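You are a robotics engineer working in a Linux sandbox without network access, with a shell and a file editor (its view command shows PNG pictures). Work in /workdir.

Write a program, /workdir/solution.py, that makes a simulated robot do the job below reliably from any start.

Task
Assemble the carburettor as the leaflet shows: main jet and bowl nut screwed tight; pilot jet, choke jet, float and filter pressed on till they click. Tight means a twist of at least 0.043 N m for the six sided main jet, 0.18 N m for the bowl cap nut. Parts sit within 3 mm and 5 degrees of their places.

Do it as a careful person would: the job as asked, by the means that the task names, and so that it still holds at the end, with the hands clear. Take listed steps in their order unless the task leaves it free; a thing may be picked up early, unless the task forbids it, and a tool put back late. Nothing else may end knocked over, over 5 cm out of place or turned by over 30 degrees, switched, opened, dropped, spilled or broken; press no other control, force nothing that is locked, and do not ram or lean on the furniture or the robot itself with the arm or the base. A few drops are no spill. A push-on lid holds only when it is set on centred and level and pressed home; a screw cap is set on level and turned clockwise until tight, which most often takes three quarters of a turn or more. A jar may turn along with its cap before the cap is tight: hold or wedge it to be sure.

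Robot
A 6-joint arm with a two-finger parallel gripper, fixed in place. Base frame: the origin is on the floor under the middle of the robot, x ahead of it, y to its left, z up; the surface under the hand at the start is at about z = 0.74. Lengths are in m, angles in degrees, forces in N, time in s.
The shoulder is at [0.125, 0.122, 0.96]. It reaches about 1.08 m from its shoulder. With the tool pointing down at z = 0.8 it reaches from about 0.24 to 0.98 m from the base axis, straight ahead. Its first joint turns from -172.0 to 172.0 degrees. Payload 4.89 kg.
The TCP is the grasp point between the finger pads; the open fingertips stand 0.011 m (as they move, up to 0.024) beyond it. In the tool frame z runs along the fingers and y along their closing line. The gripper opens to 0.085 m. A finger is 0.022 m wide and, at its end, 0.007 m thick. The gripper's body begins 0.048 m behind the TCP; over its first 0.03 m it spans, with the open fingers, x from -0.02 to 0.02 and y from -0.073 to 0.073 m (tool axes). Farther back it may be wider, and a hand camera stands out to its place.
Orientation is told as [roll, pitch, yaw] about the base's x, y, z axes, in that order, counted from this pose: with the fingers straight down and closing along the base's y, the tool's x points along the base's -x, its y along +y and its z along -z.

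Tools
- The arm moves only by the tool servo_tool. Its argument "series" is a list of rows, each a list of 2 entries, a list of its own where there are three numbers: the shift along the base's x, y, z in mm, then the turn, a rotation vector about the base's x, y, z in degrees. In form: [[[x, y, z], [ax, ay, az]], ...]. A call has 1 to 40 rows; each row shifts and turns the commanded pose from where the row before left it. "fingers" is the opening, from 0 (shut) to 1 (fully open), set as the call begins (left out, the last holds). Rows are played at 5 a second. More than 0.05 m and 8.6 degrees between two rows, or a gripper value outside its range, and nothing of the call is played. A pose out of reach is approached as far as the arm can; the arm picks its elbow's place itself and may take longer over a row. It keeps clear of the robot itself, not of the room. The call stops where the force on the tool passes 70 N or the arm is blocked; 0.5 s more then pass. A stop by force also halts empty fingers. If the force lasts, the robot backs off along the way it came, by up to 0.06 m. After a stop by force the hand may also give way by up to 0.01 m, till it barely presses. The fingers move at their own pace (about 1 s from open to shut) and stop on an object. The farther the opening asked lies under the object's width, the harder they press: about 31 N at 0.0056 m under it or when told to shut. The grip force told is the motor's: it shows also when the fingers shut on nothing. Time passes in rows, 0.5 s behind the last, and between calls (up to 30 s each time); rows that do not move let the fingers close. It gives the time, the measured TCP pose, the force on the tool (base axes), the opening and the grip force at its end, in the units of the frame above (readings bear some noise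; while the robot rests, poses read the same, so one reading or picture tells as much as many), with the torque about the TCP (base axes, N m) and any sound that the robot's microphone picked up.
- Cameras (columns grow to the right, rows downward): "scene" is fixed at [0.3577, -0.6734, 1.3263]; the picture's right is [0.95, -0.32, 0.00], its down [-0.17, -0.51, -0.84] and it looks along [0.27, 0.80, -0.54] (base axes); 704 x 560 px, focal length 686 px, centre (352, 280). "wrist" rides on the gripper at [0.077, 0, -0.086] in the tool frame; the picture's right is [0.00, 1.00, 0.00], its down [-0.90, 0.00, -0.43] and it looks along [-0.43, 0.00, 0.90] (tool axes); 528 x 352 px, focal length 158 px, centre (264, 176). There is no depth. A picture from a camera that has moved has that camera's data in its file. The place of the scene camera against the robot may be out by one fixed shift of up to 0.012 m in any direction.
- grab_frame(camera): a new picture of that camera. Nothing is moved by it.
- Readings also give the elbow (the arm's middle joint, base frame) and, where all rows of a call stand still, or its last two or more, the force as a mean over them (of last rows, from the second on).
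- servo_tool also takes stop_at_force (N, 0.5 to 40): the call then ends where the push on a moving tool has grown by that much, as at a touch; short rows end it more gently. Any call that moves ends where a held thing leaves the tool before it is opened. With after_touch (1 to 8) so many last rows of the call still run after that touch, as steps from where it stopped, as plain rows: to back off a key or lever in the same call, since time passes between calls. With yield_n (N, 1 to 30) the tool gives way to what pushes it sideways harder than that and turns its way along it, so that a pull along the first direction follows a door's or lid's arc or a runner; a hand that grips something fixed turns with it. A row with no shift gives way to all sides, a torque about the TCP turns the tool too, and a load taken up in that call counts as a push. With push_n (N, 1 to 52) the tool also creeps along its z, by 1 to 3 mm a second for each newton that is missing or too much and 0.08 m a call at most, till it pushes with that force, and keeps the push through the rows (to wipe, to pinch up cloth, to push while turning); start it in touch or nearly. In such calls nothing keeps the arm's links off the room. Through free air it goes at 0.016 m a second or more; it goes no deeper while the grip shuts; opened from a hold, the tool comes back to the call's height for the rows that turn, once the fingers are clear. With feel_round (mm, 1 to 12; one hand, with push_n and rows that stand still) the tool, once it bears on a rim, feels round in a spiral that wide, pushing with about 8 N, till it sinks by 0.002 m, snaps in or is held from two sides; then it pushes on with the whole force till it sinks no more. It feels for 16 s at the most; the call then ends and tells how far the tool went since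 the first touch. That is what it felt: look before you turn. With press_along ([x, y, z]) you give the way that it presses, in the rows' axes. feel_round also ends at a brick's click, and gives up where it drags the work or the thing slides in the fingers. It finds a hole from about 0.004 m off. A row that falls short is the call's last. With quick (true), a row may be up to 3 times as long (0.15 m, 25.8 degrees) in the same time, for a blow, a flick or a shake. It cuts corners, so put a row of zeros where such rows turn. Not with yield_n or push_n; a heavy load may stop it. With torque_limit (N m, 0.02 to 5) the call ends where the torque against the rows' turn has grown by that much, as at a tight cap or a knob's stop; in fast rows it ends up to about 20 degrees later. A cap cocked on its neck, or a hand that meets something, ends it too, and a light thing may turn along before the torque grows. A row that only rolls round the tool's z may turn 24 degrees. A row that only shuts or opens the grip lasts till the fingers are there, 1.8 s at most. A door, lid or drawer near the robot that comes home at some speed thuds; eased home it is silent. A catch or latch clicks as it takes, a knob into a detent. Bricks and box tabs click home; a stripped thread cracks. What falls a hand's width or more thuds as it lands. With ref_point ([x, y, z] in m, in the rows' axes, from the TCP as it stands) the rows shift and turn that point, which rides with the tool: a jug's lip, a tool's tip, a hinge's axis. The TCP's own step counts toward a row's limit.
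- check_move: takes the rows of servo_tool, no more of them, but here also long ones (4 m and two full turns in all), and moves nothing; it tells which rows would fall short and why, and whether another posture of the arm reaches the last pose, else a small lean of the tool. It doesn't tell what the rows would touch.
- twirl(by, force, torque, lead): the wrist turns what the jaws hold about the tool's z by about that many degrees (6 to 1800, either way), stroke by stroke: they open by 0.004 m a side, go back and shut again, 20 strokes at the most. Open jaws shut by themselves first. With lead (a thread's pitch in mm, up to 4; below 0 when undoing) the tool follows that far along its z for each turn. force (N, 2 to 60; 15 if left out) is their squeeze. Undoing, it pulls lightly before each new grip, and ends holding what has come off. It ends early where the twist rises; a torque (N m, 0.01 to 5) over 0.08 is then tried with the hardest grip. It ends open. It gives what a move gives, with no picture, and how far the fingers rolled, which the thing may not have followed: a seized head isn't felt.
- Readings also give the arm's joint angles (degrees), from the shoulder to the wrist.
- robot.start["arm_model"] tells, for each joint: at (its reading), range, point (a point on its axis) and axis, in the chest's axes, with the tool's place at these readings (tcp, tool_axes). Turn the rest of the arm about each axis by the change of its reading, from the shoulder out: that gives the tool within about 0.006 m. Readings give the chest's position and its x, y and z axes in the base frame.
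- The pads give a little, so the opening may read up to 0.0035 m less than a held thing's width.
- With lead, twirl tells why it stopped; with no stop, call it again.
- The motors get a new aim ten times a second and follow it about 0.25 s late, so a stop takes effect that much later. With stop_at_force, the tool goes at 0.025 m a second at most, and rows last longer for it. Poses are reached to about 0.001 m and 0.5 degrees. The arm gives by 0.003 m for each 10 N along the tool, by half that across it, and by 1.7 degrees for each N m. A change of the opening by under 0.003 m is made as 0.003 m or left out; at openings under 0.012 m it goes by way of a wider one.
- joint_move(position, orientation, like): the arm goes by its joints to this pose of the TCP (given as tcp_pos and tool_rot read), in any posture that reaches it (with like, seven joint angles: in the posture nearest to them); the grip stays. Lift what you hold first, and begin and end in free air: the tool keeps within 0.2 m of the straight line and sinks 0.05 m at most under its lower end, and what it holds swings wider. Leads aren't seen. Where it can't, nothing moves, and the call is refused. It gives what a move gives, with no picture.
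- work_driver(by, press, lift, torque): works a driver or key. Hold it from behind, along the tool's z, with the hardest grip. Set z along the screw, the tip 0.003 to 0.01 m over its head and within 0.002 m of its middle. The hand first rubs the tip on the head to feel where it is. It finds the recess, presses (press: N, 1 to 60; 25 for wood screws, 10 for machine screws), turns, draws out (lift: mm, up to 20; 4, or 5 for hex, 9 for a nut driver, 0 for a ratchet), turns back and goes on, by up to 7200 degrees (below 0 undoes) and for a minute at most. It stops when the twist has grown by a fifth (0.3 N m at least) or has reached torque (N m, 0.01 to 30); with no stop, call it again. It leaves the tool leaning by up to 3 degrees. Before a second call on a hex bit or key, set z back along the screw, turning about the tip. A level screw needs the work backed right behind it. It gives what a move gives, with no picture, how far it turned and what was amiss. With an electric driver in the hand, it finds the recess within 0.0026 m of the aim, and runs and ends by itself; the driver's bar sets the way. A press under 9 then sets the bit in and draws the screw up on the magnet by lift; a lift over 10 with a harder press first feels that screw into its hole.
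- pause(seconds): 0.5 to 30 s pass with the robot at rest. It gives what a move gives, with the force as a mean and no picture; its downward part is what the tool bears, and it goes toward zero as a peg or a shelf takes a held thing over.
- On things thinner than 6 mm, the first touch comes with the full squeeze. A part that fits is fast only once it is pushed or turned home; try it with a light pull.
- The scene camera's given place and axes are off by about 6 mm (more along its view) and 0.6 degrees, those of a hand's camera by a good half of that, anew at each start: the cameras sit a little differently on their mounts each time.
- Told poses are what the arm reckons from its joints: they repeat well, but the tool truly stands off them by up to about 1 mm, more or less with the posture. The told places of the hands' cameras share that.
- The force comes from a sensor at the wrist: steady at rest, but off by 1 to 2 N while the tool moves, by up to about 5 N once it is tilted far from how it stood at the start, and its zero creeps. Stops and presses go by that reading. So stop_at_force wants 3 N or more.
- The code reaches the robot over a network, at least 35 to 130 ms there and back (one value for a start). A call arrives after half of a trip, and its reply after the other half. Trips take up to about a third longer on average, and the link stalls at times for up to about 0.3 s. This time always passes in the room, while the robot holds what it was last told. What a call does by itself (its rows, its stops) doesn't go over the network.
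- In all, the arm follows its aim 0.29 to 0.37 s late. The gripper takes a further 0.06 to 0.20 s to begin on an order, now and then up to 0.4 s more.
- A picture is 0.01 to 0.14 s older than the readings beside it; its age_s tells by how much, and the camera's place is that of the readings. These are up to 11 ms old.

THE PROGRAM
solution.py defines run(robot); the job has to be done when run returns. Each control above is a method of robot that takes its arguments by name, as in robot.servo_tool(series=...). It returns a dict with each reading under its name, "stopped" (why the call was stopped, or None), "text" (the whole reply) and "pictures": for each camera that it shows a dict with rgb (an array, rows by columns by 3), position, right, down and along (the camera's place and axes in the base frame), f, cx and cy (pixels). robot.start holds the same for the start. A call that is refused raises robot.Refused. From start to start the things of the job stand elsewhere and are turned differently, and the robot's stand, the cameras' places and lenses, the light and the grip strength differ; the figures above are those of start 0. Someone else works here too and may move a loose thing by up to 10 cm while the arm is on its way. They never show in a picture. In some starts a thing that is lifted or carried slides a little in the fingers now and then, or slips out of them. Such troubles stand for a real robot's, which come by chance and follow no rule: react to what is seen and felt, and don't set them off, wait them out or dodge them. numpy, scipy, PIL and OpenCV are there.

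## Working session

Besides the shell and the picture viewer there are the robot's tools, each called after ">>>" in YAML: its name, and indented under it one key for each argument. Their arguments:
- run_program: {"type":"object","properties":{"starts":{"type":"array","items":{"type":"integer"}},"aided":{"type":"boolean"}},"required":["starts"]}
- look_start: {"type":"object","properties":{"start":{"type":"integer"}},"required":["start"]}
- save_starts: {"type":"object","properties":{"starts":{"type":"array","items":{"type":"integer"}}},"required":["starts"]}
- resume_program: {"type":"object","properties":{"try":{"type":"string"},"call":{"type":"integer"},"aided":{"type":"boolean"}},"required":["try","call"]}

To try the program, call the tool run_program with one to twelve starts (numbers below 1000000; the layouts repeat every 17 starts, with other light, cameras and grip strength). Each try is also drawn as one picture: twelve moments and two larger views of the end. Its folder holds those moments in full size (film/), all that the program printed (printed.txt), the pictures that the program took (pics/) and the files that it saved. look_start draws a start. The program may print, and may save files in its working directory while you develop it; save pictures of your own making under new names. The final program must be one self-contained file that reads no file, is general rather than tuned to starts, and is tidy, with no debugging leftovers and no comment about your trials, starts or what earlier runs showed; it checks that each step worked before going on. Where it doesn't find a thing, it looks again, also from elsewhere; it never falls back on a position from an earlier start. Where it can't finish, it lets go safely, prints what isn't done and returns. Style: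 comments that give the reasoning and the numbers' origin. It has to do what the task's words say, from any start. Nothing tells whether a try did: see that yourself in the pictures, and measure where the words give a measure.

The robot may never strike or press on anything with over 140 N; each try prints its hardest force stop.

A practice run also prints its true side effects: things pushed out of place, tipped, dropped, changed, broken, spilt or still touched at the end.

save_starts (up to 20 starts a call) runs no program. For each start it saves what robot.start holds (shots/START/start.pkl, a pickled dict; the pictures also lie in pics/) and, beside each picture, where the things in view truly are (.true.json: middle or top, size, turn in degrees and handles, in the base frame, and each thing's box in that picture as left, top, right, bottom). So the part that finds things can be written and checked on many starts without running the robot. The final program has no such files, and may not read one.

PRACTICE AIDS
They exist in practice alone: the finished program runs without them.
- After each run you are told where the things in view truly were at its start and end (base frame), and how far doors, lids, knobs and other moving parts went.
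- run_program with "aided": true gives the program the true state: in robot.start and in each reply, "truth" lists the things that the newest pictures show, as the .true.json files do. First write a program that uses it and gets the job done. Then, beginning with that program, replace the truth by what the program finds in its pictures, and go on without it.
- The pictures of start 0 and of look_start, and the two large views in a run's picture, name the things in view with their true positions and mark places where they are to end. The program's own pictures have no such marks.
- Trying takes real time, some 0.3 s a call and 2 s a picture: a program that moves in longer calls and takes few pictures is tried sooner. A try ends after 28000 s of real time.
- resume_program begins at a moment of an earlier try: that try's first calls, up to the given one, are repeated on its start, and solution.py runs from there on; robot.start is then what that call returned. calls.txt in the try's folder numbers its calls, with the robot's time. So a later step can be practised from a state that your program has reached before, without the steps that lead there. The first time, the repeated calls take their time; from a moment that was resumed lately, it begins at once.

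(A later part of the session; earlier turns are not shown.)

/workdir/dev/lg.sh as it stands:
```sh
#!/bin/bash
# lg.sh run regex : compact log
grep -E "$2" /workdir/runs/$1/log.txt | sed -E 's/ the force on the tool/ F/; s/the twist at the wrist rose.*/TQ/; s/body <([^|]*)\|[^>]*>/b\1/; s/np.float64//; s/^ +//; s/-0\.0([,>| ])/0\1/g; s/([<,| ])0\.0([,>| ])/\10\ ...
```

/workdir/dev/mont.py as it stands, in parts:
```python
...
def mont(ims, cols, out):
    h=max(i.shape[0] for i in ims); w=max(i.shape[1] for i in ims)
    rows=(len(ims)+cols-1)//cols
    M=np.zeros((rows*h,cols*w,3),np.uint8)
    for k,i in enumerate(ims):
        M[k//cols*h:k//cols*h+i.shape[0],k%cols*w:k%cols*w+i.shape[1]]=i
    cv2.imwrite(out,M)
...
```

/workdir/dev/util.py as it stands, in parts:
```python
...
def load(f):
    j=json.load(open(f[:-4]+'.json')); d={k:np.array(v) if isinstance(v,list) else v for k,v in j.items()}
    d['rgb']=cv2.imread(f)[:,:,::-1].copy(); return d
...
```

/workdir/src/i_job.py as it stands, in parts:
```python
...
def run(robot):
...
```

>>> run_program:
  starts: [112,113,114,115,116,117,118,119,120,121,122,123]
  aided: true

```text
start 112: the program ran to its end; ended at 1010 s after 411 calls; force stops 0; side effects: none; picture: runs/052_start112/film.png
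truly, at the start (base frame, m): float needle middle [0.574, -0.187, 0.748], turned -95.0 degrees; emulsion tube middle [0.592, -0.031, 0.756], turned 61.0 degrees; bowl gasket middle [0.59, -0.279, 0.755], turned -101.0 degrees; drilled float bowl middle [0.495, -0.051, 0.756], turned 28.0 degrees; fibre washer middle [0.702, 0.069, 0.758], turned -56.0 degrees; pilot jet middle [0.573, -0.071, 0.744], turned -107.0 degrees; choke jet middle [0.737, -0.084, 0.745], turned -61.0 degrees; six sided main jet middle [0.563, -0.156, 0.744], turned -28.0 degrees; twin float middle [0.525, 0.227, 0.749], turned -156.0 degrees; bowl cap nut middle [0.659, -0.293, 0.751], turned 81.0 degrees; fuel filter middle [0.457, -0.136, 0.751], turned -173.0 degrees
truly, at the end (base frame, m): drilled float bowl middle [0.65, -0.09, 0.837], turned 90.0 degrees; bowl cap nut middle [0.65, -0.09, 0.866], turned 91.0 degrees; fuel filter middle [0.676, -0.14, 0.84], turned -60.0 degrees; ribbed board middle [0.59, -0.279, 0.747], turned -101.0 degrees; peg block middle [0.69, -0.36, 0.748], turned -90.0 degrees; carburettor leaflet middle [0.92, 0.0, 0.873], turned -92.0 degrees; jet block middle [0.656, 0.092, 0.748], turned -56.0 degrees
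The carburettor is assembled.

start 113: the program ran to its end; ended at 934 s after 402 calls; force stops 0; side effects: none; picture: runs/052_start113/film.png
truly, at the start (base frame, m): float needle middle [0.601, 0.151, 0.748], turned 121.0 degrees; emulsion tube middle [0.708, 0.11, 0.756], turned -74.0 degrees; bowl gasket middle [0.678, -0.147, 0.755], turned -70.0 degrees; drilled float bowl middle [0.8, -0.148, 0.756], turned 60.0 degrees; fibre washer middle [0.7, 0.169, 0.758], turned -114.0 degrees; pilot jet middle [0.656, 0.053, 0.744], turned -21.0 degrees; choke jet middle [0.646, 0.091, 0.745], turned -87.0 degrees; six sided main jet middle [0.599, -0.127, 0.744], turned -63.0 degrees; twin float middle [0.872, 0.298, 0.749], turned -161.0 degrees; bowl cap nut middle [0.583, -0.003, 0.751], turned -116.0 degrees; fuel filter middle [0.866, -0.018, 0.751], turned 71.0 degrees; ribbed board middle [0.678, -0.147, 0.747], turned -70.0 degrees; peg block middle [0.79, -0.26, 0.748], turned -90.0 degrees; ten amp fuse middle [0.703, -0.39, 0.759], turned -90.0 degrees; fifteen amp fuse middle [0.757, -0.39, 0.759], turned -90.0 degrees; thirty amp fuse middle [0.703, -0.42, 0.759], turned -90.0 degrees
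truly, at the end (base frame, m): bowl gasket middle [0.75, 0.01, 0.821], turned -90.0 degrees; drilled float bowl middle [0.75, 0.01, 0.837], turned 90.0 degrees; bowl cap nut middle [0.75, 0.01, 0.866], turned -148.0 degrees; fuel filter middle [0.776, -0.04, 0.84], turned -59.0 degrees; ribbed board middle [0.678, -0.147, 0.747], turned -70.0 degrees; carburettor leaflet middle [1.009, -0.058, 0.873], turned -88.0 degrees; peg block middle [0.79, -0.26, 0.748], turned -90.0 degrees; jet block middle [0.696, 0.22, 0.748], turned -114.0 degrees; fifteen amp fuse middle [0.757, -0.39, 0.759], turned -90.0 degrees; ten amp fuse middle [0.703, -0.39, 0.759], turned -90.0 degrees; twenty amp fuse middle [0.757, -0.42, 0.759], turned -90.0 degrees; thirty amp fuse middle [0.703, -0.42, 0.759], turned -90.0 degrees; slotted block middle [0.73, -0.435, 0.748], turned -90.0 degrees; fifteen amp fuse middle [0.757, -0.45, 0.759], turned -90.0 degrees; ten amp fuse middle [0.703, -0.45, 0.759], turned -90.0 degrees
gasket: it lies askew
gasket: it slipped out of the fingers
The carburettor is assembled.

start 114: the program ran to its end; ended at 995 s after 385 calls; force stops 0; side effects: none; picture: runs/052_start114/film.png
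truly, at the start (base frame, m): emulsion tube middle [0.658, -0.165, 0.756], turned 153.0 degrees; bowl gasket middle [0.538, -0.287, 0.755], turned -111.0 degrees; drilled float bowl middle [0.543, -0.413, 0.756], turned 85.0 degrees; fibre washer middle [0.51, -0.037, 0.758], turned -92.0 degrees; pilot jet middle [0.412, 0.107, 0.744], turned -79.0 degrees; choke jet middle [0.64, -0.045, 0.745], turned -166.0 degrees; six sided main jet middle [0.559, 0.111, 0.744], turned 27.0 degrees; twin float middle [0.655, -0.306, 0.749], turned 172.0 degrees; bowl cap nut middle [0.454, -0.287, 0.751], turned 54.0 degrees; fuel filter middle [0.456, -0.123, 0.751], turned -61.0 degrees; ribbed board middle [0.538, -0.287, 0.747], turned -111.0 degrees; peg block middle [0.64, -0.41, 0.748], turned -90.0 degrees; ten amp fuse middle [0.553, -0.54, 0.759], turned -90.0 degrees; thirty amp fuse middle [0.553, -0.57, 0.759], turned -90.0 degrees; jet block middle [0.487, 0.009, 0.748], turned -92.0 degrees
truly, at the end (base frame, m): bowl gasket middle [0.6, -0.139, 0.821], turned -90.0 degrees; drilled float bowl middle [0.6, -0.14, 0.837], turned 90.0 degrees; bowl cap nut middle [0.6, -0.14, 0.866], turned 77.0 degrees; fuel filter middle [0.626, -0.19, 0.84], turned -60.0 degrees; ribbed board middle [0.538, -0.287, 0.747], turned -111.0 degrees; carburettor leaflet middle [0.875, -0.194, 0.873], turned -78.0 degrees; peg block middle [0.64, -0.41, 0.748], turned -90.0 degrees; jet block middle [0.487, 0.009, 0.748], turned -92.0 degrees
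choke jet: it was moved
The carburettor is assembled.

start 115: the program ran to its end; ended at 988 s after 259 calls; force stops 0; side effects: none; picture: runs/052_start115/film.png
truly, at the start (base frame, m): emulsion tube middle [0.688, -0.072, 0.756], turned -28.0 degrees; bowl gasket middle [0.349, -0.375, 0.755], turned -145.0 degrees; drilled float bowl middle [0.452, -0.264, 0.756], turned 30.0 degrees; fibre washer middle [0.572, -0.238, 0.758], turned -142.0 degrees; pilot jet middle [0.693, -0.302, 0.744], turned 70.0 degrees; choke jet middle [0.652, -0.318, 0.745], turned -122.0 degrees; six sided main jet middle [0.49, -0.357, 0.75], turned 135.0 degrees; twin float middle [0.778, -0.296, 0.749], turned -136.0 degrees; bowl cap nut middle [0.341, -0.531, 0.751], turned -49.0 degrees; fuel filter middle [0.491, -0.464, 0.751], turned 150.0 degrees; ribbed board middle [0.349, -0.375, 0.747], turned -145.0 degrees; ten amp fuse middle [0.221, -0.631, 0.759], turned -135.0 degrees; peg block middle [0.375, -0.601, 0.748], turned -135.0 degrees; thirty amp fuse middle [0.2, -0.653, 0.759], turned -135.0 degrees; fifteen amp fuse middle [0.26, -0.67, 0.759], turned -135.0 degrees; ten amp fuse middle [0.179, -0.674, 0.759], turned -135.0 degrees
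truly, at the end (base frame, m): emulsion tube middle [0.537, -0.382, 0.849], turned -69.0 degrees; bowl gasket middle [0.349, -0.375, 0.755], turned -145.0 degrees; drilled float bowl middle [0.452, -0.264, 0.756], turned 30.0 degrees; fibre washer middle [0.572, -0.238, 0.758], turned -142.0 degrees; pilot jet middle [0.532, -0.358, 0.835], turned 79.0 degrees; choke jet middle [0.513, -0.376, 0.835], turned -110.0 degrees; six sided main jet middle [0.49, -0.357, 0.75], turned 135.0 degrees; twin float middle [0.778, -0.296, 0.749], turned -136.0 degrees; bowl cap nut middle [0.341, -0.531, 0.751], turned -49.0 degrees; fuel filter middle [0.491, -0.464, 0.751], turned 150.0 degrees; ribbed board middle [0.349, -0.375, 0.747], turned -145.0 degrees; jet block middle [0.592, -0.191, 0.748], turned -142.0 degrees; carburettor leaflet middle [0.674, -0.591, 0.873], turned -137.0 degrees; peg block middle [0.375, -0.601, 0.748], turned -135.0 degrees; ten amp fuse middle [0.221, -0.631, 0.759], turned -135.0 degrees; fifteen amp fuse middle [0.26, -0.67, 0.759], turned -135.0 degrees
main jet: the hand met something on its way
main jet: the hand met something on its way
main jet: the hand met something on its way
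main jet: the fingers met something above it
main jet: the hand met something on its way
main jet: the hand met something on its way
main jet: the hand met something on its way
main jet: the fingers met something above it
main jet: the fingers met something above it
main jet: the hand met something on its way
main jet: the fingers met something above it
main jet: the hand met something on its way
Not fitted: main jet, float, gasket, bowl, washer, nut, filter

start 116: the program ran to its end; ended at 940 s after 380 calls; force stops 0; side effects: none; picture: runs/052_start116/film.png
truly, at the start (base frame, m): float needle middle [0.447, -0.125, 0.748], turned 154.0 degrees; emulsion tube middle [0.699, 0.185, 0.756], turned -124.0 degrees; bowl gasket middle [0.52, -0.233, 0.755], turned -69.0 degrees; drilled float bowl middle [0.668, 0.067, 0.756], turned -66.0 degrees; fibre washer middle [0.505, -0.04, 0.758], turned -106.0 degrees; pilot jet middle [0.59, 0.084, 0.744], turned 173.0 degrees; choke jet middle [0.485, -0.138, 0.745], turned 142.0 degrees; six sided main jet middle [0.595, -0.194, 0.744], turned 79.0 degrees; twin float middle [0.558, 0.144, 0.749], turned 175.0 degrees; bowl cap nut middle [0.496, -0.37, 0.751], turned 83.0 degrees; fuel filter middle [0.611, -0.404, 0.751], turned -4.0 degrees; fifteen amp fuse middle [0.607, -0.49, 0.759], turned -90.0 degrees; slotted block middle [0.58, -0.535, 0.748], turned -90.0 degrees; ribbed board middle [0.52, -0.233, 0.747], turned -69.0 degrees; peg block middle [0.64, -0.36, 0.748], turned -90.0 degrees
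truly, at the end (base frame, m): bowl gasket middle [0.6, -0.09, 0.821], turned -90.0 degrees; drilled float bowl middle [0.6, -0.09, 0.837], turned -89.0 degrees; bowl cap nut middle [0.6, -0.09, 0.866], turned 78.0 degrees; fuel filter middle [0.626, -0.14, 0.84], turned -71.0 degrees; carburettor leaflet middle [0.855, -0.163, 0.873], turned -81.0 degrees; ribbed board middle [0.52, -0.233, 0.747], turned -69.0 degrees; peg block middle [0.64, -0.36, 0.748], turned -90.0 degrees; jet block middle [0.494, 0.011, 0.748], turned -106.0 degrees; fifteen amp fuse middle [0.607, -0.49, 0.759], turned -90.0 degrees; slotted block middle [0.58, -0.535, 0.748], turned -90.0 degrees
The carburettor is assembled.

start 117: the program ran to its end; ended at 1014 s after 403 calls; force stops 0; side effects: none; picture: runs/052_start117/film.png
truly, at the start (base frame, m): emulsion tube middle [0.508, -0.019, 0.756], turned 170.0 degrees; bowl gasket middle [0.527, -0.16, 0.755], turned -83.0 degrees; drilled float bowl middle [0.623, -0.116, 0.756], turned -62.0 degrees; fibre washer middle [0.54, 0.116, 0.758], turned -90.0 degrees; pilot jet middle [0.523, 0.041, 0.744], turned -90.0 degrees; choke jet middle [0.414, -0.022, 0.745], turned 158.0 degrees; six sided main jet middle [0.477, -0.035, 0.744], turned 174.0 degrees; twin float middle [0.659, 0.133, 0.749], turned 148.0 degrees; bowl cap nut middle [0.51, -0.339, 0.751], turned -72.0 degrees; fuel filter middle [0.706, -0.037, 0.751], turned 102.0 degrees; jet block middle [0.515, 0.161, 0.748], turned -90.0 degrees; carburettor leaflet middle [0.852, 0.061, 0.873], turned -89.0 degrees; ribbed board middle [0.527, -0.16, 0.747], turned -83.0 degrees
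truly, at the end (base frame, m): bowl gasket middle [0.6, 0.01, 0.821], turned -90.0 degrees; drilled float bowl middle [0.6, 0.011, 0.837], turned -90.0 degrees; fibre washer middle [0.6, 0.01, 0.854], turned -106.0 degrees; bowl cap nut middle [0.6, 0.01, 0.866], turned -33.0 degrees; fuel filter middle [0.626, -0.04, 0.84], turned -71.0 degrees; ribbed board middle [0.527, -0.16, 0.747], turned -83.0 degrees; carburettor leaflet middle [0.852, 0.061, 0.873], turned -89.0 degrees; peg block middle [0.64, -0.26, 0.748], turned -90.0 degrees; jet block middle [0.515, 0.161, 0.748], turned -90.0 degrees; fifteen amp fuse middle [0.607, -0.39, 0.759], turned -90.0 degrees; ten amp fuse middle [0.553, -0.39, 0.759], turned -90.0 degrees; twenty amp fuse middle [0.607, -0.42, 0.759], turned -90.0 degrees; thirty amp fuse middle [0.553, -0.42, 0.759], turned -90.0 degrees; slotted block middle [0.58, -0.435, 0.748], turned -90.0 degrees; fifteen amp fuse middle [0.607, -0.45, 0.759], turned -90.0 degrees
The carburettor is assembled.

start 118: the program ran to its end; ended at 1006 s after 397 calls; force stops 0; side effects: none; picture: runs/052_start118/film.png
truly, at the start (base frame, m): float needle middle [0.624, 0.286, 0.748], turned -100.0 degrees; emulsion tube middle [0.638, -0.005, 0.756], turned -116.0 degrees; bowl gasket middle [0.608, -0.194, 0.755], turned -94.0 degrees; drilled float bowl middle [0.755, -0.205, 0.756], turned 157.0 degrees; fibre washer middle [0.685, 0.112, 0.758], turned -83.0 degrees; pilot jet middle [0.805, 0.009, 0.744], turned 2.0 degrees; choke jet middle [0.75, 0.244, 0.745], turned -8.0 degrees; six sided main jet middle [0.757, 0.162, 0.744], turned 79.0 degrees; twin float middle [0.581, 0.028, 0.749], turned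 76.0 degrees; bowl cap nut middle [0.575, -0.08, 0.751], turned 65.0 degrees; fuel filter middle [0.651, -0.301, 0.751], turned 62.0 degrees; jet block middle [0.655, 0.154, 0.748], turned -83.0 degrees; ribbed board middle [0.608, -0.194, 0.747], turned -94.0 degrees
truly, at the end (base frame, m): bowl gasket middle [0.7, -0.04, 0.821], turned -90.0 degrees; drilled float bowl middle [0.7, -0.04, 0.837], turned -90.0 degrees; fibre washer middle [0.7, -0.04, 0.854], turned -96.0 degrees; bowl cap nut middle [0.7, -0.04, 0.866], turned 29.0 degrees; fuel filter middle [0.726, -0.09, 0.84], turned -61.0 degrees; ribbed board middle [0.608, -0.194, 0.747], turned -94.0 degrees; carburettor leaflet middle [0.966, -0.077, 0.873], turned -90.0 degrees; peg block middle [0.74, -0.31, 0.748], turned -90.0 degrees; jet block middle [0.655, 0.154, 0.748], turned -83.0 degrees; fifteen amp fuse middle [0.707, -0.44, 0.759], turned -90.0 degrees; ten amp fuse middle [0.653, -0.44, 0.759], turned -90.0 degrees; twenty amp fuse middle [0.707, -0.47, 0.759], turned -90.0 degrees; thirty amp fuse middle [0.653, -0.47, 0.759], turned -90.0 degrees; slotted block middle [0.68, -0.485, 0.748], turned -90.0 degrees; fifteen amp fuse middle [0.707, -0.5, 0.759], turned -90.0 degrees
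The carburettor is assembled.

start 119: the program ran to its end; ended at 1122 s after 451 calls; force stops 0; side effects: none; picture: runs/052_start119/film.png
truly, at the start (base frame, m): emulsion tube middle [0.758, -0.099, 0.756], turned -44.0 degrees; bowl gasket middle [0.638, -0.255, 0.755], turned -113.0 degrees; drilled float bowl middle [0.547, -0.055, 0.756], turned 2.0 degrees; fibre washer middle [0.638, 0.097, 0.758], turned -92.0 degrees; pilot jet middle [0.654, -0.159, 0.744], turned -40.0 degrees; choke jet middle [0.608, -0.018, 0.745], turned -142.0 degrees; six sided main jet middle [0.716, 0.134, 0.744], turned -11.0 degrees; twin float middle [0.741, 0.241, 0.749], turned 53.0 degrees; bowl cap nut middle [0.725, -0.173, 0.751], turned -139.0 degrees; fuel filter middle [0.623, -0.07, 0.751], turned -137.0 degrees; jet block middle [0.614, 0.143, 0.748], turned -92.0 degrees
truly, at the end (base frame, m): bowl gasket middle [0.7, -0.04, 0.821], turned -90.0 degrees; drilled float bowl middle [0.7, -0.04, 0.837], turned 90.0 degrees; bowl cap nut middle [0.7, -0.04, 0.866], turned -151.0 degrees; fuel filter middle [0.726, -0.09, 0.84], turned -60.0 degrees; carburettor leaflet middle [0.904, 0.05, 0.873], turned -91.0 degrees; ribbed board middle [0.638, -0.255, 0.747], turned -113.0 degrees; peg block middle [0.74, -0.31, 0.748], turned -90.0 degrees; jet block middle [0.614, 0.143, 0.748], turned -92.0 degrees; fifteen amp fuse middle [0.707, -0.44, 0.759], turned -90.0 degrees; slotted block middle [0.68, -0.485, 0.748], turned -90.0 degrees
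The carburettor is assembled.

start 120: the program ran to its end; ended at 1098 s after 531 calls; force stops 0; side effects: none; picture: runs/052_start120/film.png
truly, at the start (base frame, m): emulsion tube middle [0.833, 0.175, 0.756], turned 50.0 degrees; bowl gasket middle [0.668, -0.132, 0.755], turned -79.0 degrees; drilled float bowl middle [0.767, -0.065, 0.756], turned -55.0 degrees; fibre washer middle [0.653, 0.259, 0.758], turned -73.0 degrees; pilot jet middle [0.824, 0.082, 0.744], turned 16.0 degrees; choke jet middle [0.637, 0.052, 0.745], turned 177.0 degrees; six sided main jet middle [0.831, 0.002, 0.744], turned 63.0 degrees; twin float middle [0.537, 0.122, 0.749], turned 82.0 degrees; bowl cap nut middle [0.564, -0.031, 0.751], turned 45.0 degrees; fuel filter middle [0.555, -0.199, 0.751], turned -131.0 degrees; ribbed board middle [0.668, -0.132, 0.747], turned -79.0 degrees; jet block middle [0.616, 0.295, 0.748], turned -73.0 degrees
truly, at the end (base frame, m): emulsion tube middle [0.7, 0.06, 0.849], turned 46.0 degrees; bowl gasket middle [0.7, 0.061, 0.821], turned -90.0 degrees; drilled float bowl middle [0.829, -0.121, 0.756], turned -52.0 degrees; fibre washer middle [0.653, 0.259, 0.758], turned -73.0 degrees; pilot jet middle [0.679, 0.073, 0.835], turned 63.0 degrees; choke jet middle [0.679, 0.047, 0.835], turned -63.0 degrees; six sided main jet middle [0.7, 0.06, 0.867], turned 176.0 degrees; twin float middle [0.706, 0.06, 0.838], turned -90.0 degrees; bowl cap nut middle [0.564, -0.031, 0.751], turned 45.0 degrees; fuel filter middle [0.555, -0.199, 0.751], turned -131.0 degrees; ribbed board middle [0.668, -0.132, 0.747], turned -79.0 degrees; carburettor leaflet middle [0.967, 0.148, 0.873], turned -92.0 degrees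; jet block middle [0.616, 0.295, 0.748], turned -73.0 degrees; peg block middle [0.74, -0.21, 0.748], turned -90.0 degrees
gasket: it lies askew
gasket: the fingers did not close on it
gasket: it was not found on the bench
gasket: it was not found on the bench
Not fitted: gasket, bowl, washer, nut, filter

start 121: the program ran to its end; ended at 950 s after 376 calls; force stops 0; side effects: none; picture: runs/052_start121/film.png
truly, at the start (base frame, m): emulsion tube middle [0.799, 0.244, 0.756], turned 70.0 degrees; bowl gasket middle [0.736, -0.092, 0.755], turned -104.0 degrees; drilled float bowl middle [0.572, -0.117, 0.756], turned -155.0 degrees; fibre washer middle [0.677, 0.214, 0.758], turned -99.0 degrees; pilot jet middle [0.855, 0.047, 0.744], turned 98.0 degrees; choke jet middle [0.662, 0.147, 0.745], turned -87.0 degrees; six sided main jet middle [0.658, -0.031, 0.744], turned -72.0 degrees; twin float middle [0.772, 0.373, 0.749], turned 65.0 degrees; bowl cap nut middle [0.646, 0.102, 0.751], turned 28.0 degrees; fuel filter middle [0.834, -0.054, 0.751], turned 135.0 degrees; jet block middle [0.659, 0.262, 0.748], turned -99.0 degrees; ribbed board middle [0.736, -0.092, 0.747], turned -104.0 degrees
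truly, at the end (base frame, m): bowl gasket middle [0.75, 0.06, 0.821], turned -90.0 degrees; drilled float bowl middle [0.75, 0.06, 0.837], turned -90.0 degrees; bowl cap nut middle [0.75, 0.06, 0.866], turned 45.0 degrees; fuel filter middle [0.776, 0.01, 0.84], turned -53.0 degrees; ribbed board middle [0.736, -0.092, 0.747], turned -104.0 degrees; carburettor leaflet middle [1.021, 0.082, 0.873], turned -76.0 degrees; peg block middle [0.79, -0.21, 0.748], turned -90.0 degrees; jet block middle [0.659, 0.262, 0.748], turned -99.0 degrees; slotted block middle [0.73, -0.385, 0.748], turned -90.0 degrees
The carburettor is assembled.

start 122: the program ran to its end; ended at 1036 s after 431 calls; force stops 0; side effects: none; picture: runs/052_start122/film.png
truly, at the start (base frame, m): emulsion tube middle [0.789, -0.114, 0.756], turned -12.0 degrees; bowl gasket middle [0.55, -0.119, 0.755], turned -101.0 degrees; drilled float bowl middle [0.758, -0.212, 0.756], turned -109.0 degrees; fibre washer middle [0.66, 0.069, 0.758], turned -95.0 degrees; pilot jet middle [0.778, 0.138, 0.744], turned 49.0 degrees; six sided main jet middle [0.81, -0.067, 0.744], turned 180.0 degrees; twin float middle [0.534, 0.072, 0.749], turned 100.0 degrees; bowl cap nut middle [0.595, -0.331, 0.751], turned 46.0 degrees; fuel filter middle [0.639, -0.299, 0.751], turned 171.0 degrees; jet block middle [0.64, 0.116, 0.748], turned -95.0 degrees
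truly, at the end (base frame, m): bowl gasket middle [0.7, -0.04, 0.821], turned -90.0 degrees; drilled float bowl middle [0.7, -0.04, 0.837], turned -90.0 degrees; bowl cap nut middle [0.7, -0.04, 0.866], turned 88.0 degrees; fuel filter middle [0.726, -0.09, 0.84], turned -162.0 degrees; carburettor leaflet middle [0.947, -0.123, 0.873], turned -91.0 degrees; ribbed board middle [0.55, -0.119, 0.747], turned -101.0 degrees; peg block middle [0.687, -0.312, 0.748], turned -110.0 degrees; jet block middle [0.64, 0.116, 0.748], turned -95.0 degrees; fifteen amp fuse middle [0.707, -0.44, 0.759], turned -90.0 degrees; ten amp fuse middle [0.653, -0.44, 0.759], turned -90.0 degrees; twenty amp fuse middle [0.707, -0.47, 0.759], turned -90.0 degrees; thirty amp fuse middle [0.653, -0.47, 0.759], turned -90.0 degrees; slotted block middle [0.68, -0.485, 0.748], turned -90.0 degrees; fifteen amp fuse middle [0.707, -0.5, 0.759], turned -90.0 degrees; ten amp fuse middle [0.653, -0.5, 0.759], turned -90.0 degrees
bowl: it slipped out of the fingers
nut: the fingers did not close on it
The carburettor is assembled.

start 123: the program ran to its end; ended at 925 s after 380 calls; force stops 0; side effects: none; picture: runs/052_start123/film.png
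truly, at the start (base frame, m): float needle middle [0.463, 0.003, 0.748], turned 76.0 degrees; emulsion tube middle [0.471, 0.149, 0.756], turned -100.0 degrees; bowl gasket middle [0.557, -0.122, 0.755], turned -62.0 degrees; drilled float bowl middle [0.664, -0.09, 0.756], turned 77.0 degrees; fibre washer middle [0.642, 0.173, 0.758], turned -91.0 degrees; pilot jet middle [0.755, 0.311, 0.744], turned -99.0 degrees; choke jet middle [0.555, 0.1, 0.745], turned 41.0 degrees; six sided main jet middle [0.603, 0.319, 0.744], turned -116.0 degrees; twin float middle [0.717, 0.211, 0.749], turned -35.0 degrees; bowl cap nut middle [0.834, -0.171, 0.751], turned 145.0 degrees; fuel filter middle [0.523, -0.191, 0.751], turned 0.0 degrees; ribbed board middle [0.557, -0.122, 0.747], turned -62.0 degrees; ten amp fuse middle [0.603, -0.34, 0.759], turned -90.0 degrees; thirty amp fuse middle [0.603, -0.37, 0.759], turned -90.0 degrees; fifteen amp fuse middle [0.657, -0.34, 0.759], turned -90.0 degrees; ten amp fuse middle [0.603, -0.4, 0.759], turned -90.0 degrees
truly, at the end (base frame, m): bowl gasket middle [0.65, 0.06, 0.821], turned -90.0 degrees; drilled float bowl middle [0.65, 0.06, 0.837], turned 90.0 degrees; bowl cap nut middle [0.65, 0.06, 0.866], turned 167.0 degrees; fuel filter middle [0.676, 0.01, 0.84], turned -60.0 degrees; ribbed board middle [0.557, -0.122, 0.747], turned -62.0 degrees; carburettor leaflet middle [0.922, 0.114, 0.873], turned -92.0 degrees; peg block middle [0.69, -0.21, 0.748], turned -90.0 degrees; jet block middle [0.618, 0.219, 0.748], turned -91.0 degrees; fifteen amp fuse middle [0.657, -0.34, 0.759], turned -90.0 degrees; ten amp fuse middle [0.603, -0.34, 0.759], turned -90.0 degrees; twenty amp fuse middle [0.657, -0.37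, 0.759], turned -90.0 degrees; thirty amp fuse middle [0.603, -0.37, 0.759], turned -90.0 degrees; slotted block middle [0.63, -0.385, 0.748], turned -90.0 degrees; fifteen amp fuse middle [0.657, -0.4, 0.759], turned -90.0 degrees; ten amp fuse middle [0.603, -0.4, 0.759], turned -90.0 degrees
The carburettor is assembled.
```

```bash
cd /workdir; dev/lg.sh 052_start115 'main jet|at part|LAG' 150 | head -40; echo; dev/lg.sh 052_start120 'gasket|free|at part' 200 | tail -32; echo; dev/lg.sh 052_start113 'gasket|free' 200 | tail -22; cat dev/dbg.py
```

```text
48 p15 survey {'body': [537.0, -382.0], 'leaflet': [674.0, -593.0], 'other leaflet': [224.0, -1032.0], 'fuse block': [205.0, -685.0], 'jet block': [59
98 p18 at part <0.2,0.3,0.6|0.3,-0.2,0.1>  F
165 p23 at part <0.1,-0.2,0.6|0,0,-0.1>  F
217 p28 at part <-0.4,0.2,-0.5|-0.1,-0.3,0> None
266 p33 at part <-0.3,-0.3,-0.3|-0.3,0,0.2> None
317 p37   see main jet [0.65, 0.49, 0.47, 0.47]
317 p37 plan main jet <-57.5,-15.1,10.5|125.2,-4.4,125.2> None TRUE -0.2,0,-0.4 tilt 90
349 p37 TROUBLE main jet the hand met something on its way
373 p39   see main jet [0.62, 0.49, 0.45, 0.45]
373 p39 plan main jet <-57.6,-15.4,10.5|126.6,-1.5,126.6> None TRUE -0.1,0,-0.4 tilt 90
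404 p39 TROUBLE main jet the hand met something on its way
426 p41   see main jet [0.62, 0.51, 0.48, 0.47]
426 p41 plan main jet <-57.5,-15.0,10.5|125.1,-4.7,125.1> None TRUE -0.2,0,-0.4 tilt 90
460 p41 TROUBLE main jet the hand met something on its way
483 p43   see main jet [0.55, 0.47, 0.45, 0.44]
483 p43 plan main jet <-57.4,-15.6,10.5|-127.2,-0.1,-127.2> None TRUE -0.2,0.1,-0.4 tilt 90
522 p44 last look main jet 0.53 TRUE -0.2,0.1,-0.4 tilt 90
525 p44 at part <-21.4,0.1,-21.1|0.1,-0.1,-0.1>  F
525 p44 TROUBLE main jet the fingers met something above it
550 p45 LAG <2.3,1.6,-0.4|0.2,-0.1,0.4> 0,0.5,0.8 False
550 p46   see main jet [0.57, 0.48, 0.48, 0.47]
550 p46 plan main jet <-57.4,-15.8,10.5|127.1,-0.5,127.1> None TRUE -0.1,0.3,-0.4 tilt 90
587 p46 TROUBLE main jet the hand met something on its way
609 p48   see main jet [0.59, 0.48, 0.47, 0.46]
609 p48 plan main jet <-57.5,-15.3,10.5|125.5,-3.8,125.5> None TRUE -0.1,0.1,-0.4 tilt 90
638 p48 TROUBLE main jet the hand met something on its way
663 p50   see main jet [0.62, 0.47, 0.46, 0.43]
663 p50 plan main jet <-57.5,-15.4,10.5|125.7,-3.4,125.7> None TRUE -0.1,0.2,-0.4 tilt 90
698 p50 TROUBLE main jet the hand met something on its way
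719 p52   see main jet [0.6, 0.49, 0.46, 0.46]
719 p52 plan main jet <-57.4,-15.7,10.5|127.0,-0.7,127.0> None TRUE -0.1,0.2,-0.4 tilt 90
755 p53 last look main jet 0.57 TRUE -0.1,0.2,-0.4 tilt 90
758 p53 at part <-21.1,-0.2,-21.4|0,0.2,0.1>  F
758 p53 TROUBLE main jet the fingers met something above it
781 p55   see main jet [0.61, 0.49, 0.44, 0.44]
781 p55 plan main jet <-57.6,-15.9,10.5|-127.1,-0.5,-127.1> None TRUE 0.1,0.2,-0.4 tilt 90
813 p56 last look main jet 0.53 TRUE 0.1,0.2,-0.4 tilt 90
816 p56 at part <-21.1,-0.8,-22.0|-0.1,-0.1,-0.2>  F
816 p56 TROUBLE main jet the fingers met something above it
839 p58   see main jet [0.55, 0.5, 0.48, 0.48]

47 p15 survey {'body': [699.0, 59.0], 'leaflet': [969.0, 145.0], 'other leaflet': [939.0, -620.0], 'fuse block': [678.0, -388.0], 'jet block': [615.0, 294.0], 'bowl': [766.0, -66.0], 'peg block': [739
115 p18 at part <-0.3,0.1,0.4|0.2,0.3,-0.2>  F
156 p22 at part <0.3,0.5,0.5|-0.3,-0.2,0.1>  F
237 p27 at part <0,0.3,0.3|0,0,0.1>  F
274 p31 at part <0.5,0.5,0.3|0.3,0.1,0.3>  F
331 p36 at part <0.3,0.2,0.2|0,-0.1,0.3> None
382 p41 at part <-0.1,-0.2,0|0,0.1,-0.1> None
444 p48 at part <-0.2,-0.5,0.5|0.2,0,0.0>  F
641 p53 at part <0.4,0.2,-0.4|-0.1,0,-0.1> None
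687 p57 at part <0.2,-0.2,0.3|0.2,-0.1,-0.2> None
721 p61   see gasket [0.71, 0.37, 0.32, 0.21]
721 p61 plan gasket <-32.2,-192.3,14.0|0,0,100.6> ((3.6), 0) TRUE 0.8,1.2,-0.2 tilt 0
727 p62 last look gasket 0.59 TRUE 0.8,1.2,-0.2 tilt 0
734 p62 at part <-0.4,0.3,3.0|0,0,0.2> None
750 p62 grip gasket 68.00 1.70
759 p64 hover gasket b0.1,0.2,-0.1 hand <0.1,0,-0.3|0,-0.7,0> 0.35 0.37 TRUE 0.3,1.4,-0.8 tilt 0
763 p64 offer gasket 0.00 0 <-0.3,0.3,-0.1|0.2,0.3,0.2> -0.7,-0.1,1.1 None
772 p66 inspect gasket 0.44 <-0.6,0.1,2.2|0.5,-0.5,-0.1> 2.83 TRUE 0.4,1.7,-0.1 tilt 0 TRUE 0.3,1.0,-2.3 tilt 0
772 p66 TROUBLE gasket it lies askew
775 p66 plan gasket <0.3,0.8,82.2|0,-0.8,-90.0> ((4.0), 2) TRUE 0.3,1.0,-2.3 tilt 0
780 p67 last look gasket 0.67 TRUE 0.3,1.0,-2.3 tilt 0
785 p67 at part <0,-0.1,0|0.1,0,0> None
838 p67 grip gasket 63.20 0.10
840 p67 TROUBLE gasket the fingers did not close on it
855 p71   see gasket []
893 p79   see gasket []
984 p107   see gasket []
984 p107 TROUBLE gasket it was not found on the bench
1004 p111   see gasket []
1094 p139   see gasket []
1094 p139 TROUBLE gasket it was not found on the bench

49 p15 survey {'body': [750.0, 10.0], 'leaflet': [1011.0, -60.0], 'other leaflet': [993.0, -667.0], 'fuse block': [731.0, -445.0], 'jet block': [695.0, 220.0], 'bowl': [800.0, -148.0], 'peg block': [7
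512 p47   see gasket [0.68, 0.25, 0.2, 0.18]
512 p47 plan gasket <-73.1,-156.9,14.0|0,0,109.9> ((3.6), 0) TRUE 0.2,-0.1,0.2 tilt 0
516 p48 last look gasket 0.69 TRUE 0.2,-0.1,0.2 tilt 0
540 p48 grip gasket 68.00 2.90
550 p50 hover gasket b0.1,0.1,-0.1 hand <0.5,0,-0.1|0,-0.4,0> 0.21 0.25 TRUE -0.4,0.8,0.5 tilt 0
555 p50 offer gasket 0.00 0 <0.1,-0.2,0.2|-0.1,1.3,-0.1> 0,0.8,0.6 None
564 p52 inspect gasket 0.38 <-0.5,0.2,1.3|1.3,-0.8,0.1> 2.57 TRUE -0.2,0.6,0.3 tilt 0 TRUE -0.4,0,-1.0 tilt 0
564 p52 TROUBLE gasket it lies askew
567 p52 plan gasket <0.4,0.6,81.2|0.4,-1.7,-89.9> ((3.9), 2) TRUE -0.4,0,-1.0 tilt 0
572 p53 last look gasket 0.57 TRUE -0.4,0,-1.0 tilt 0
618 p53 grip gasket 65.20 1.80
620 p53 TROUBLE gasket it slipped out of the fingers
620 p54 SLIP gasket <0.3,0.7,101.7|0.3,-1.6,-89.9> TRUE -0.4,-1.1,-21.5 tilt 0
628 p56 inspect gasket 0.39 <0.2,0,0.9|0.4,0.3,0> 1.28 TRUE -0.1,-0.3,0.2 tilt 0 TRUE -0.1,-0.6,-0.6 tilt 0
628 p56 done gasket
exec(open('/workdir/dev/bench.py').read().split("if __name__")[0])
def setup(r,p,name):
    L=looks(r); d=L[p+1]; w=world_of(r,d); w.arm.aim=w.arm.pose=L[p]['hand'][0]
    job=Job(FakeRobot(int(r.split('start')[1])%17)); job.world=w; job.arm=w.arm
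    return L,w,job,Planner(name,w.body,w.room(name))
def descr(name,pose,G,width,op):
    T=pose@G; tip=apply(T,(0,0,fingertip(width))); mid=apply(pose,SHAPES[name].middle)
    loc=apply(inv(T),apply(pose,SHAPES[name].corners))
    return 'tilt %.0f closing-vs-axis %.0f w%.1f op%.0f part x %.1f..%.1f z-tip %.1f..%.1f'%(np.degrees(np.arccos(min(-T[2,2],1))),np.degrees(np.arccos(min(abs(G[2,1]),1))),width,op,loc[:,0].min(),loc[:,0].max(),loc[:,2].min()-fingertip(width),loc[:,2].max()-fingertip(width))
```

```bash
cd /workdir && python3 - <<'E'
import json
for s in (13,30,47,64):
    t=json.load(open(f'shots/{s}/pics/'+sorted(__import__('os').listdir(f'shots/{s}/pics'))[0].split('.')[0]+'.true.json'))
    th=t['things'] if isinstance(t,dict) else t
    print(s,[(x['name'],x['centre']) for x in th if 'main' in x['name']])
E
for n in gasket bowl washer; do echo $n; grep -h "inspect $n" runs/0{37,42,43,45,46,47,48,52}*/log.txt | awk '{print $5,$7,$9,$11}' | sed 's/-0\.0/0/g' | tr '\n' ';' | cut -c1-2600; echo; done; ls runs/052_start115/pics | sed -n '85,92p'; cat dev/mont.py
```

```text
13 [('six sided main jet', [0.49, -0.357, 0.75])]
30 [('six sided main jet', [0.49, -0.357, 0.75])]
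47 [('six sided main jet', [0.49, -0.357, 0.75])]
64 [('six sided main jet', [0.49, -0.357, 0.75])]
gasket
0.33 0.59 -0.5,-0.2,-0.5 0;0.44 1.14 -0.2,1.3,-1.0 0;0.34 0.79 -0.5,0.5,-0.2 0;0.42 0.75 0.0,0.4,-0.4 0;0.34 0.60 0.0,0.1,0.2 0;0.43 0.75 0.2,0.7,-0.8 0;0.51 1.26 -0.3,0.8,0.2 0;0.48 1.24 0.6,-0.8,0.9 0;0.34 1.58 0.2,1.0,0.3 0;0.35 0.77 -0.5,0,-0.4 0;0.37 1.35 -0.1,0.5,-0.1 0;0.51 1.00 0.2,0.0,-0.3 0;0.42 0.48 0.0,0.2,-0.1 0;0.50 1.40 -0.3,0.6,0.3 0;0.51 1.76 0.6,-0.6,0.6 0;0.47 0.88 -0.4,1.2,0.3 0;0.51 1.78 0.2,0.4,0.1 0;0.53 1.09 0.4,0.0,0.2 0;0.40 1.05 0.1,0,0.0 0;0.50 0.88 -0.6,0.5,-0.4 0;0.45 4.11 -0.2,1.9,1.6 4;0.46 1.44 0.5,-0.3,0.0 0;0.56 1.17 -0.6,0.7,-0.5 0;0.40 0.94 0.5,-0.7,-0.6 0;0.47 1.26 0,0.6,-0.2 0;0.52 1.35 0.2,0.3,-0.2 0;0.46 0.88 -0.3,0.0,0.6 0;0.41 1.15 -0.2,0.2,0 0;0.50 1.41 -0.5,-0.6,-0.1 0;0.51 1.22 -0.3,0.4,-1.0 0;0.43 1.34 -0.5,-0.4,0.3 0;0.40 1.04 0.3,-0.2,-0.5 0;0.38 2.57 -0.2,0.6,0.3 0;0.39 1.28 -0.1,-0.3,0.2 0;0.48 1.27 -0.5,0.9,-0.6 0;0.44 1.18 0.0,-0.1,0.1 0;0.45 1.34 -0.4,0.2,0.1 0;0.51 1.50 0,0.3,-0.2 0;0.48 1.79 0.2,0.3,0.6 0;0.44 2.83 0.4,1.7,-0.1 0;0.41 0.79 -0.3,-0.9,-0.4 0;0.43 1.35 -0.1,0,-0.2 0;0.42 1.08 0.1,-0.5,0.4 0;

bowl
0.61 0.57 -0.2,0.3,-1.2 0;0.58 0.32 -0.3,0.6,-0.6 0;0.53 0.90 0.1,0.2,-0.9 0;0.57 1.26 0.2,0.4,-1.2 0;0.54 0.70 0.5,0.9,-0.1 0;0.51 0.64 -0.7,-0.3,-0.8 0;0.55 0.89 -0.3,0.6,-0.4 0;0.61 0.56 0.2,0.1,-1.1 0;0.58 0.36 0.2,0.2,-0.6 0;0.59 1.62 0.1,0.7,-0.3 0;0.69 0.31 0.9,-0.3,0.2 0;0.67 0.71 -0.7,0.9,-0.1 0;0.66 0.66 0.1,0.3,-0.3 0;0.66 0.61 0.8,0.1,-0.3 0;0.57 0.63 -0.6,0.5,-0.7 0;0.58 1.06 -0.2,-0.1,-0.7 0;0.68 0.69 0.4,-0.3,-0.6 0;0.58 2.00 -0.4,0.5,-1.2 0;0.51 0.91 0.8,-1.0,-0.9 0;0.65 0.39 0.1,0.6,-0.9 0;0.64 0.75 0.2,0.3,-0.6 0;0.68 0.48 -0.3,0.0,0.3 0;0.60 0.74 -0.1,0.2,-0.6 0;0.67 0.34 -0.5,-0.7,-0.6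 0;0.61 0.77 -0.2,1.1,-1.6 0;0.62 0.70 -0.3,0.7,-0.2 0;0.65 0.36 0.2,-0.1,-0.7 0;0.63 0.65 -0.1,-0.4,-0.1 0;0.59 0.59 -0.6,-0.2,-1.4 0;0.60 0.73 0.2,-0.5,-0.4 0;0.53 2.20 0.2,0.2,-0.4 0;0.68 0.72 0.3,0.2,-0.7 0;0.62 0.69 0.2,0.4,0 0;0.65 0.78 -0.3,-0.6,-0.9 0;0.57 0.25 0,-0.3,-0.5 0;0.61 0.90 0,-0.4,0 0;

washer
0.82 1.12 -0.2,1.4,-0.8 0;0.80 1.56 0.7,1.5,0.1 0;0.78 0.64 -0.1,0.1,-0.2 180;0.80 1.41 0.3,1.6,-0.8 0;0.80 0.78 0.4,0.7,0.5 0;0.65 0.91 -0.5,-0.2,0 0;0.77 1.36 0.6,0.9,0.4 0;0.77 0.82 -0.7,0.4,-0.3 0;0.77 1.24 0.1,1.1,0.1 0;0.73 0.65 -0.2,-0.2,0.1 0;0.80 0.80 0.8,-1.0,0.9 0;0.76 1.20 -0.9,0.8,0.4 0;0.82 1.05 0.1,0.5,0.4 0;0.75 1.23 0,-1.0,0.3 180;0.07 10.95 0.0,0.1,-23.9 19;0.79 0.58 -0.6,-0.5,-0.1 0;0.74 1.11 -0.2,-0.1,-0.1 0;0.79 0.86 0.6,-0.1,0.3 0;0.75 0.91 -0.4,0.6,-0.5 0;0.78 1.46 1.7,-1.1,-0.3 0;0.81 1.15 0.3,0.9,-0.1 0;0.81 0.92 0.3,0.3,-0.1 0;0.81 0.76 -0.4,-0.1,1.0 0;0.81 1.18 -0.2,0.3,0.2 0;0.77 1.24 -0.4,0.5,-0.3 0;0.77 1.12 -0.1,0.6,-0.9 0;0.80 1.13 -0.2,-0.3,0.5 0;0.78 1.43 0.3,-0.3,0 0;0.78 0.69 0.0,-0.1,0.6 0;0.71 0.69 -0.7,0.2,-0.6 0;0.81 1.27 0.2,-0.3,0.0 0;0.76 1.54 -0.1,0.5,0.4 0;0.81 0.78 0.4,0.5,0.1 0;0.78 1.57 0.0,1.1,0.8 0;0.79 1.45 -0.5,-0.9,-0.4 0;0.75 1.30 0.1,-1.6,0.2 0;0.80 1.37 0.9,-0.1,0.8 0;

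198_wrist.json
198_wrist.png
205_wrist.json
205_wrist.png
209_wrist.json
209_wrist.png
213_wrist.json
213_wrist.png
import sys, cv2, numpy as np
def mont(ims, cols, out):
    h=max(i.shape[0] for i in ims); w=max(i.shape[1] for i in ims)
    rows=(len(ims)+cols-1)//cols
    M=np.zeros((rows*h,cols*w,3),np.uint8)
    for k,i in enumerate(ims):
        M[k//cols*h:k//cols*h+i.shape[0],k%cols*w:k%cols*w+i.shape[1]]=i
    cv2.imwrite(out,M)
if __name__=='__main__':
    # out cols scale crop(x0,y0,x1,y1|-) files
    out,cols,sc,crop=sys.argv[1],int(sys.argv[2]),float(sys.argv[3]),sys.argv[4]
    ims=[]
    for f in sys.argv[5:]:
        i=cv2.imread(f)
        if crop!='-':
            x0,y0,x1,y1=map(int,crop.split(',')); i=i[y0:y1,x0:x1]
        i=cv2.resize(i,None,fx=sc,fy=sc,interpolation=cv2.INTER_CUBIC if sc>1 else cv2.INTER_AREA)
        cv2.putText(i,f.split('/')[-1][:-4],(2,12),0,0.45,(0,255,255),1)
        ims.append(i)
    mont(ims,cols,out)
```

```bash
cd /workdir && grep -l 'inspect gasket 0.45.* 4.11' runs/*/log.txt; grep -h 'plan main' runs/0*_start13/log.txt runs/0*_start30/log.txt | cut -c1-130; cat dev/callof.sh; python3 - <<'E'
import os
fs=sorted(f for f in os.listdir('runs/052_start115/pics') if f.endswith('wrist.png'))
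print(len(fs), fs[35:45])
import subprocess
subprocess.run(['python3','dev/mont.py','v/a.png','2','1.5','-']+['runs/052_start115/pics/'+fs[i] for i in (36,37,43,44)])
E
```

```text
runs/047_start7/log.txt
 359 p57 plan main jet <488.8,-353.7,745.2|98.3,-44.6,98.3> None
 384 p59 plan main jet <485.2,-352.8,751.2|101.1,-41.4,101.1> None
 516 p83 plan main jet <485.7,-352.7,751.2|98.9,-44.0,98.9> None
 570 p88 plan main jet <404.1,-469.3,745.2|11.5,-89.5,11.5> (np.float64(3.7), 0)
1757 p221 plan main jet <485.3,-353.1,750.9|100.8,-41.8,100.8> None
1810 p224 plan main jet <485.5,-353.2,750.9|100.8,-41.9,100.8> None
1864 p226 plan main jet <485.7,-352.7,750.9|98.9,-44.0,98.9> None
1918 p228 plan main jet <485.8,-352.7,750.9|98.9,-43.9,98.9> None
1977 p231 plan main jet <485.3,-353.3,750.9|101.8,-40.7,101.8> None
2034 p234 plan main jet <485.3,-353.0,750.9|100.7,-42.0,100.7> None
2091 p237 plan main jet <485.6,-353.1,750.9|100.4,-42.3,100.4> None
2151 p240 plan main jet <485.1,-353.0,750.9|101.1,-41.5,101.1> None
2207 p243 plan main jet <485.3,-353.0,750.9|100.6,-42.0,100.6> None
2261 p245 plan main jet <485.4,-352.8,750.9|99.4,-43.4,99.4> None
#!/bin/bash
# callof.sh RUN picture : call number of that picture
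grep grab_frame /workdir/runs/$1/calls.txt | sed -n "$2p"
64 ['158_wrist.png', '174_wrist.png', '176_wrist.png', '183_wrist.png', '187_wrist.png', '194_wrist.png', '198_wrist.png', '205_wrist.png', '209_wrist.png', '213_wrist.png']
```

View /workdir/v/a.png

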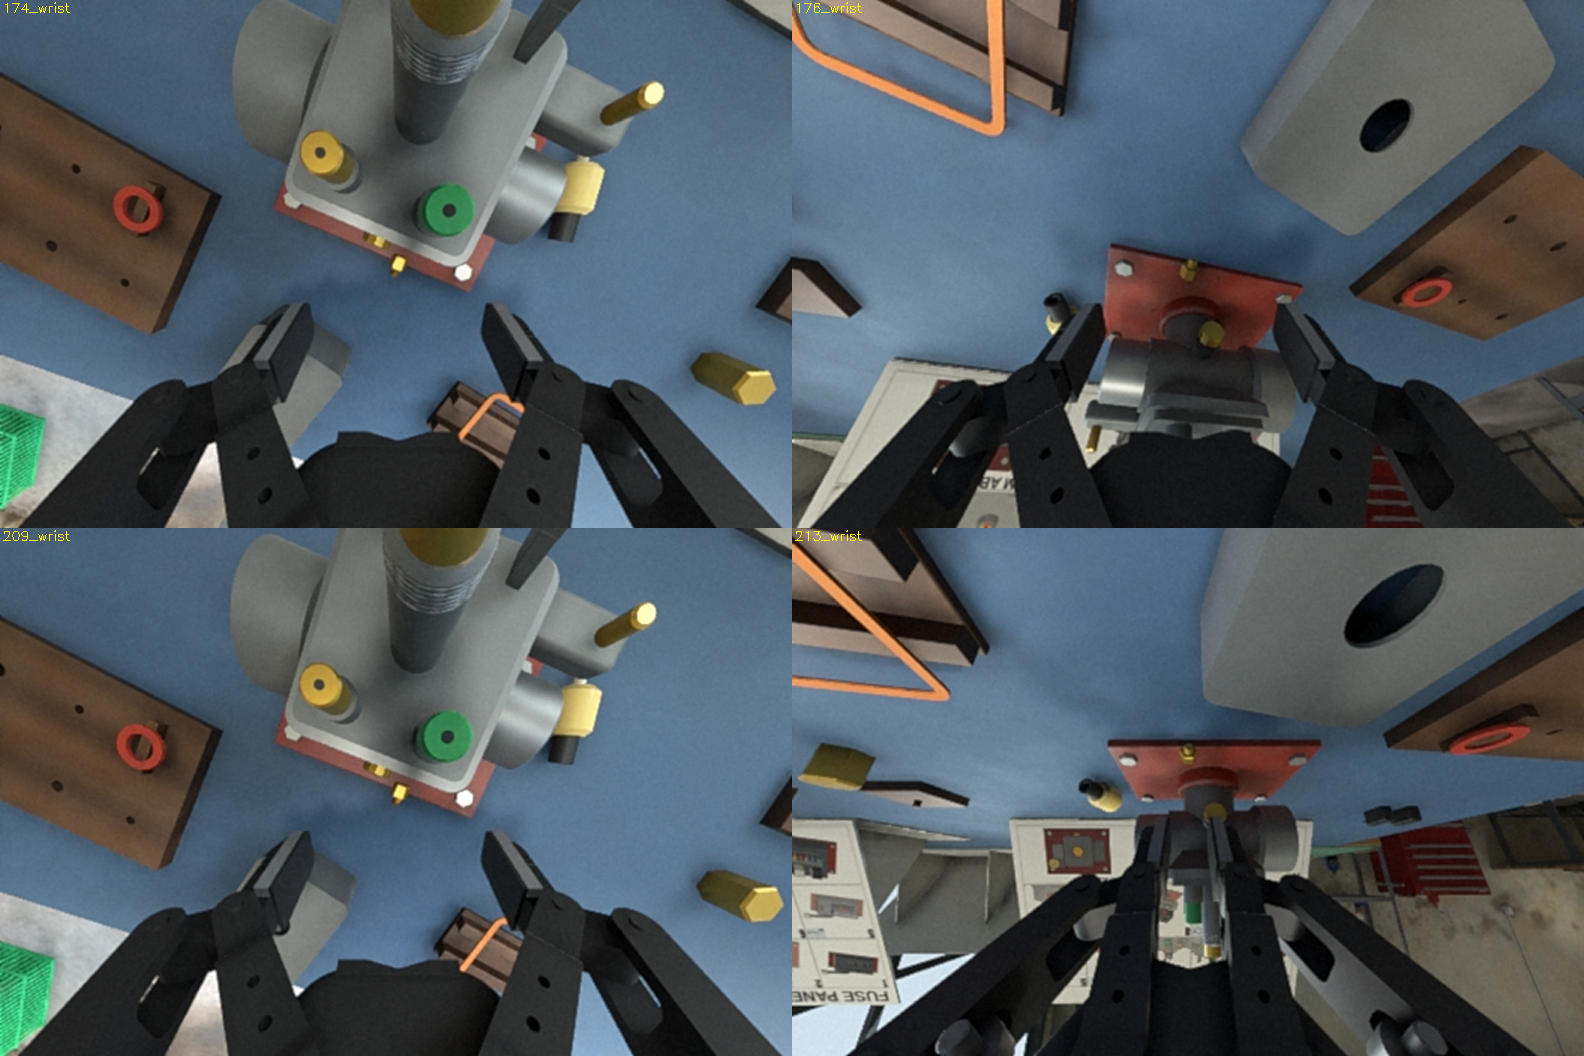

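```bash
cd /workdir && cat dev/crop.py | head -40; grep -n 'def ' dev/lib.py
```

```text
exec(open('/workdir/dev/lib.py').read())
def tru(d,n):
    tr=d['truth']; t=[t for t in (tr['things'] if isinstance(tr,dict) else tr or []) if NAMES.get(t['name'],t['name'])==n]
    return t[0] if t else None
def crop(v,p,r,size,img=None):
    u=v.pixels(apply(inv(v.pose),p)); h=int(r/v.grain(p))+2; im=v.rgb[:,:,::-1] if img is None else img
    im=cv2.copyMakeBorder(im,h,h,h,h,0); x,y=u.round().astype(int)
    return cv2.resize(im[y:y+2*h+1,x:x+2*h+1],(size,size),interpolation=cv2.INTER_CUBIC)
6:def pic(f):
9:    def __init__(s,i): s.start=pickle.load(open(f'/workdir/shots/{i}/start.pkl','rb'))
10:def truth(i):
15:def overlay(v,items,S=4,pad=10,size=None,whole=False):
30:def classes(v):
35:def survey(i):
43:def calibrated(i):
46:def tpose(th,n):
49:def log(*a): pass
50:def looks(run):
57:def view_of(d,corr=None):
60:def oth(d,*w): return [(SHAPES[n],T) for n,T in d['poses'].items() if n not in w]
61:def tile(ims,cols,w,h,f='../v/a.png'):
```

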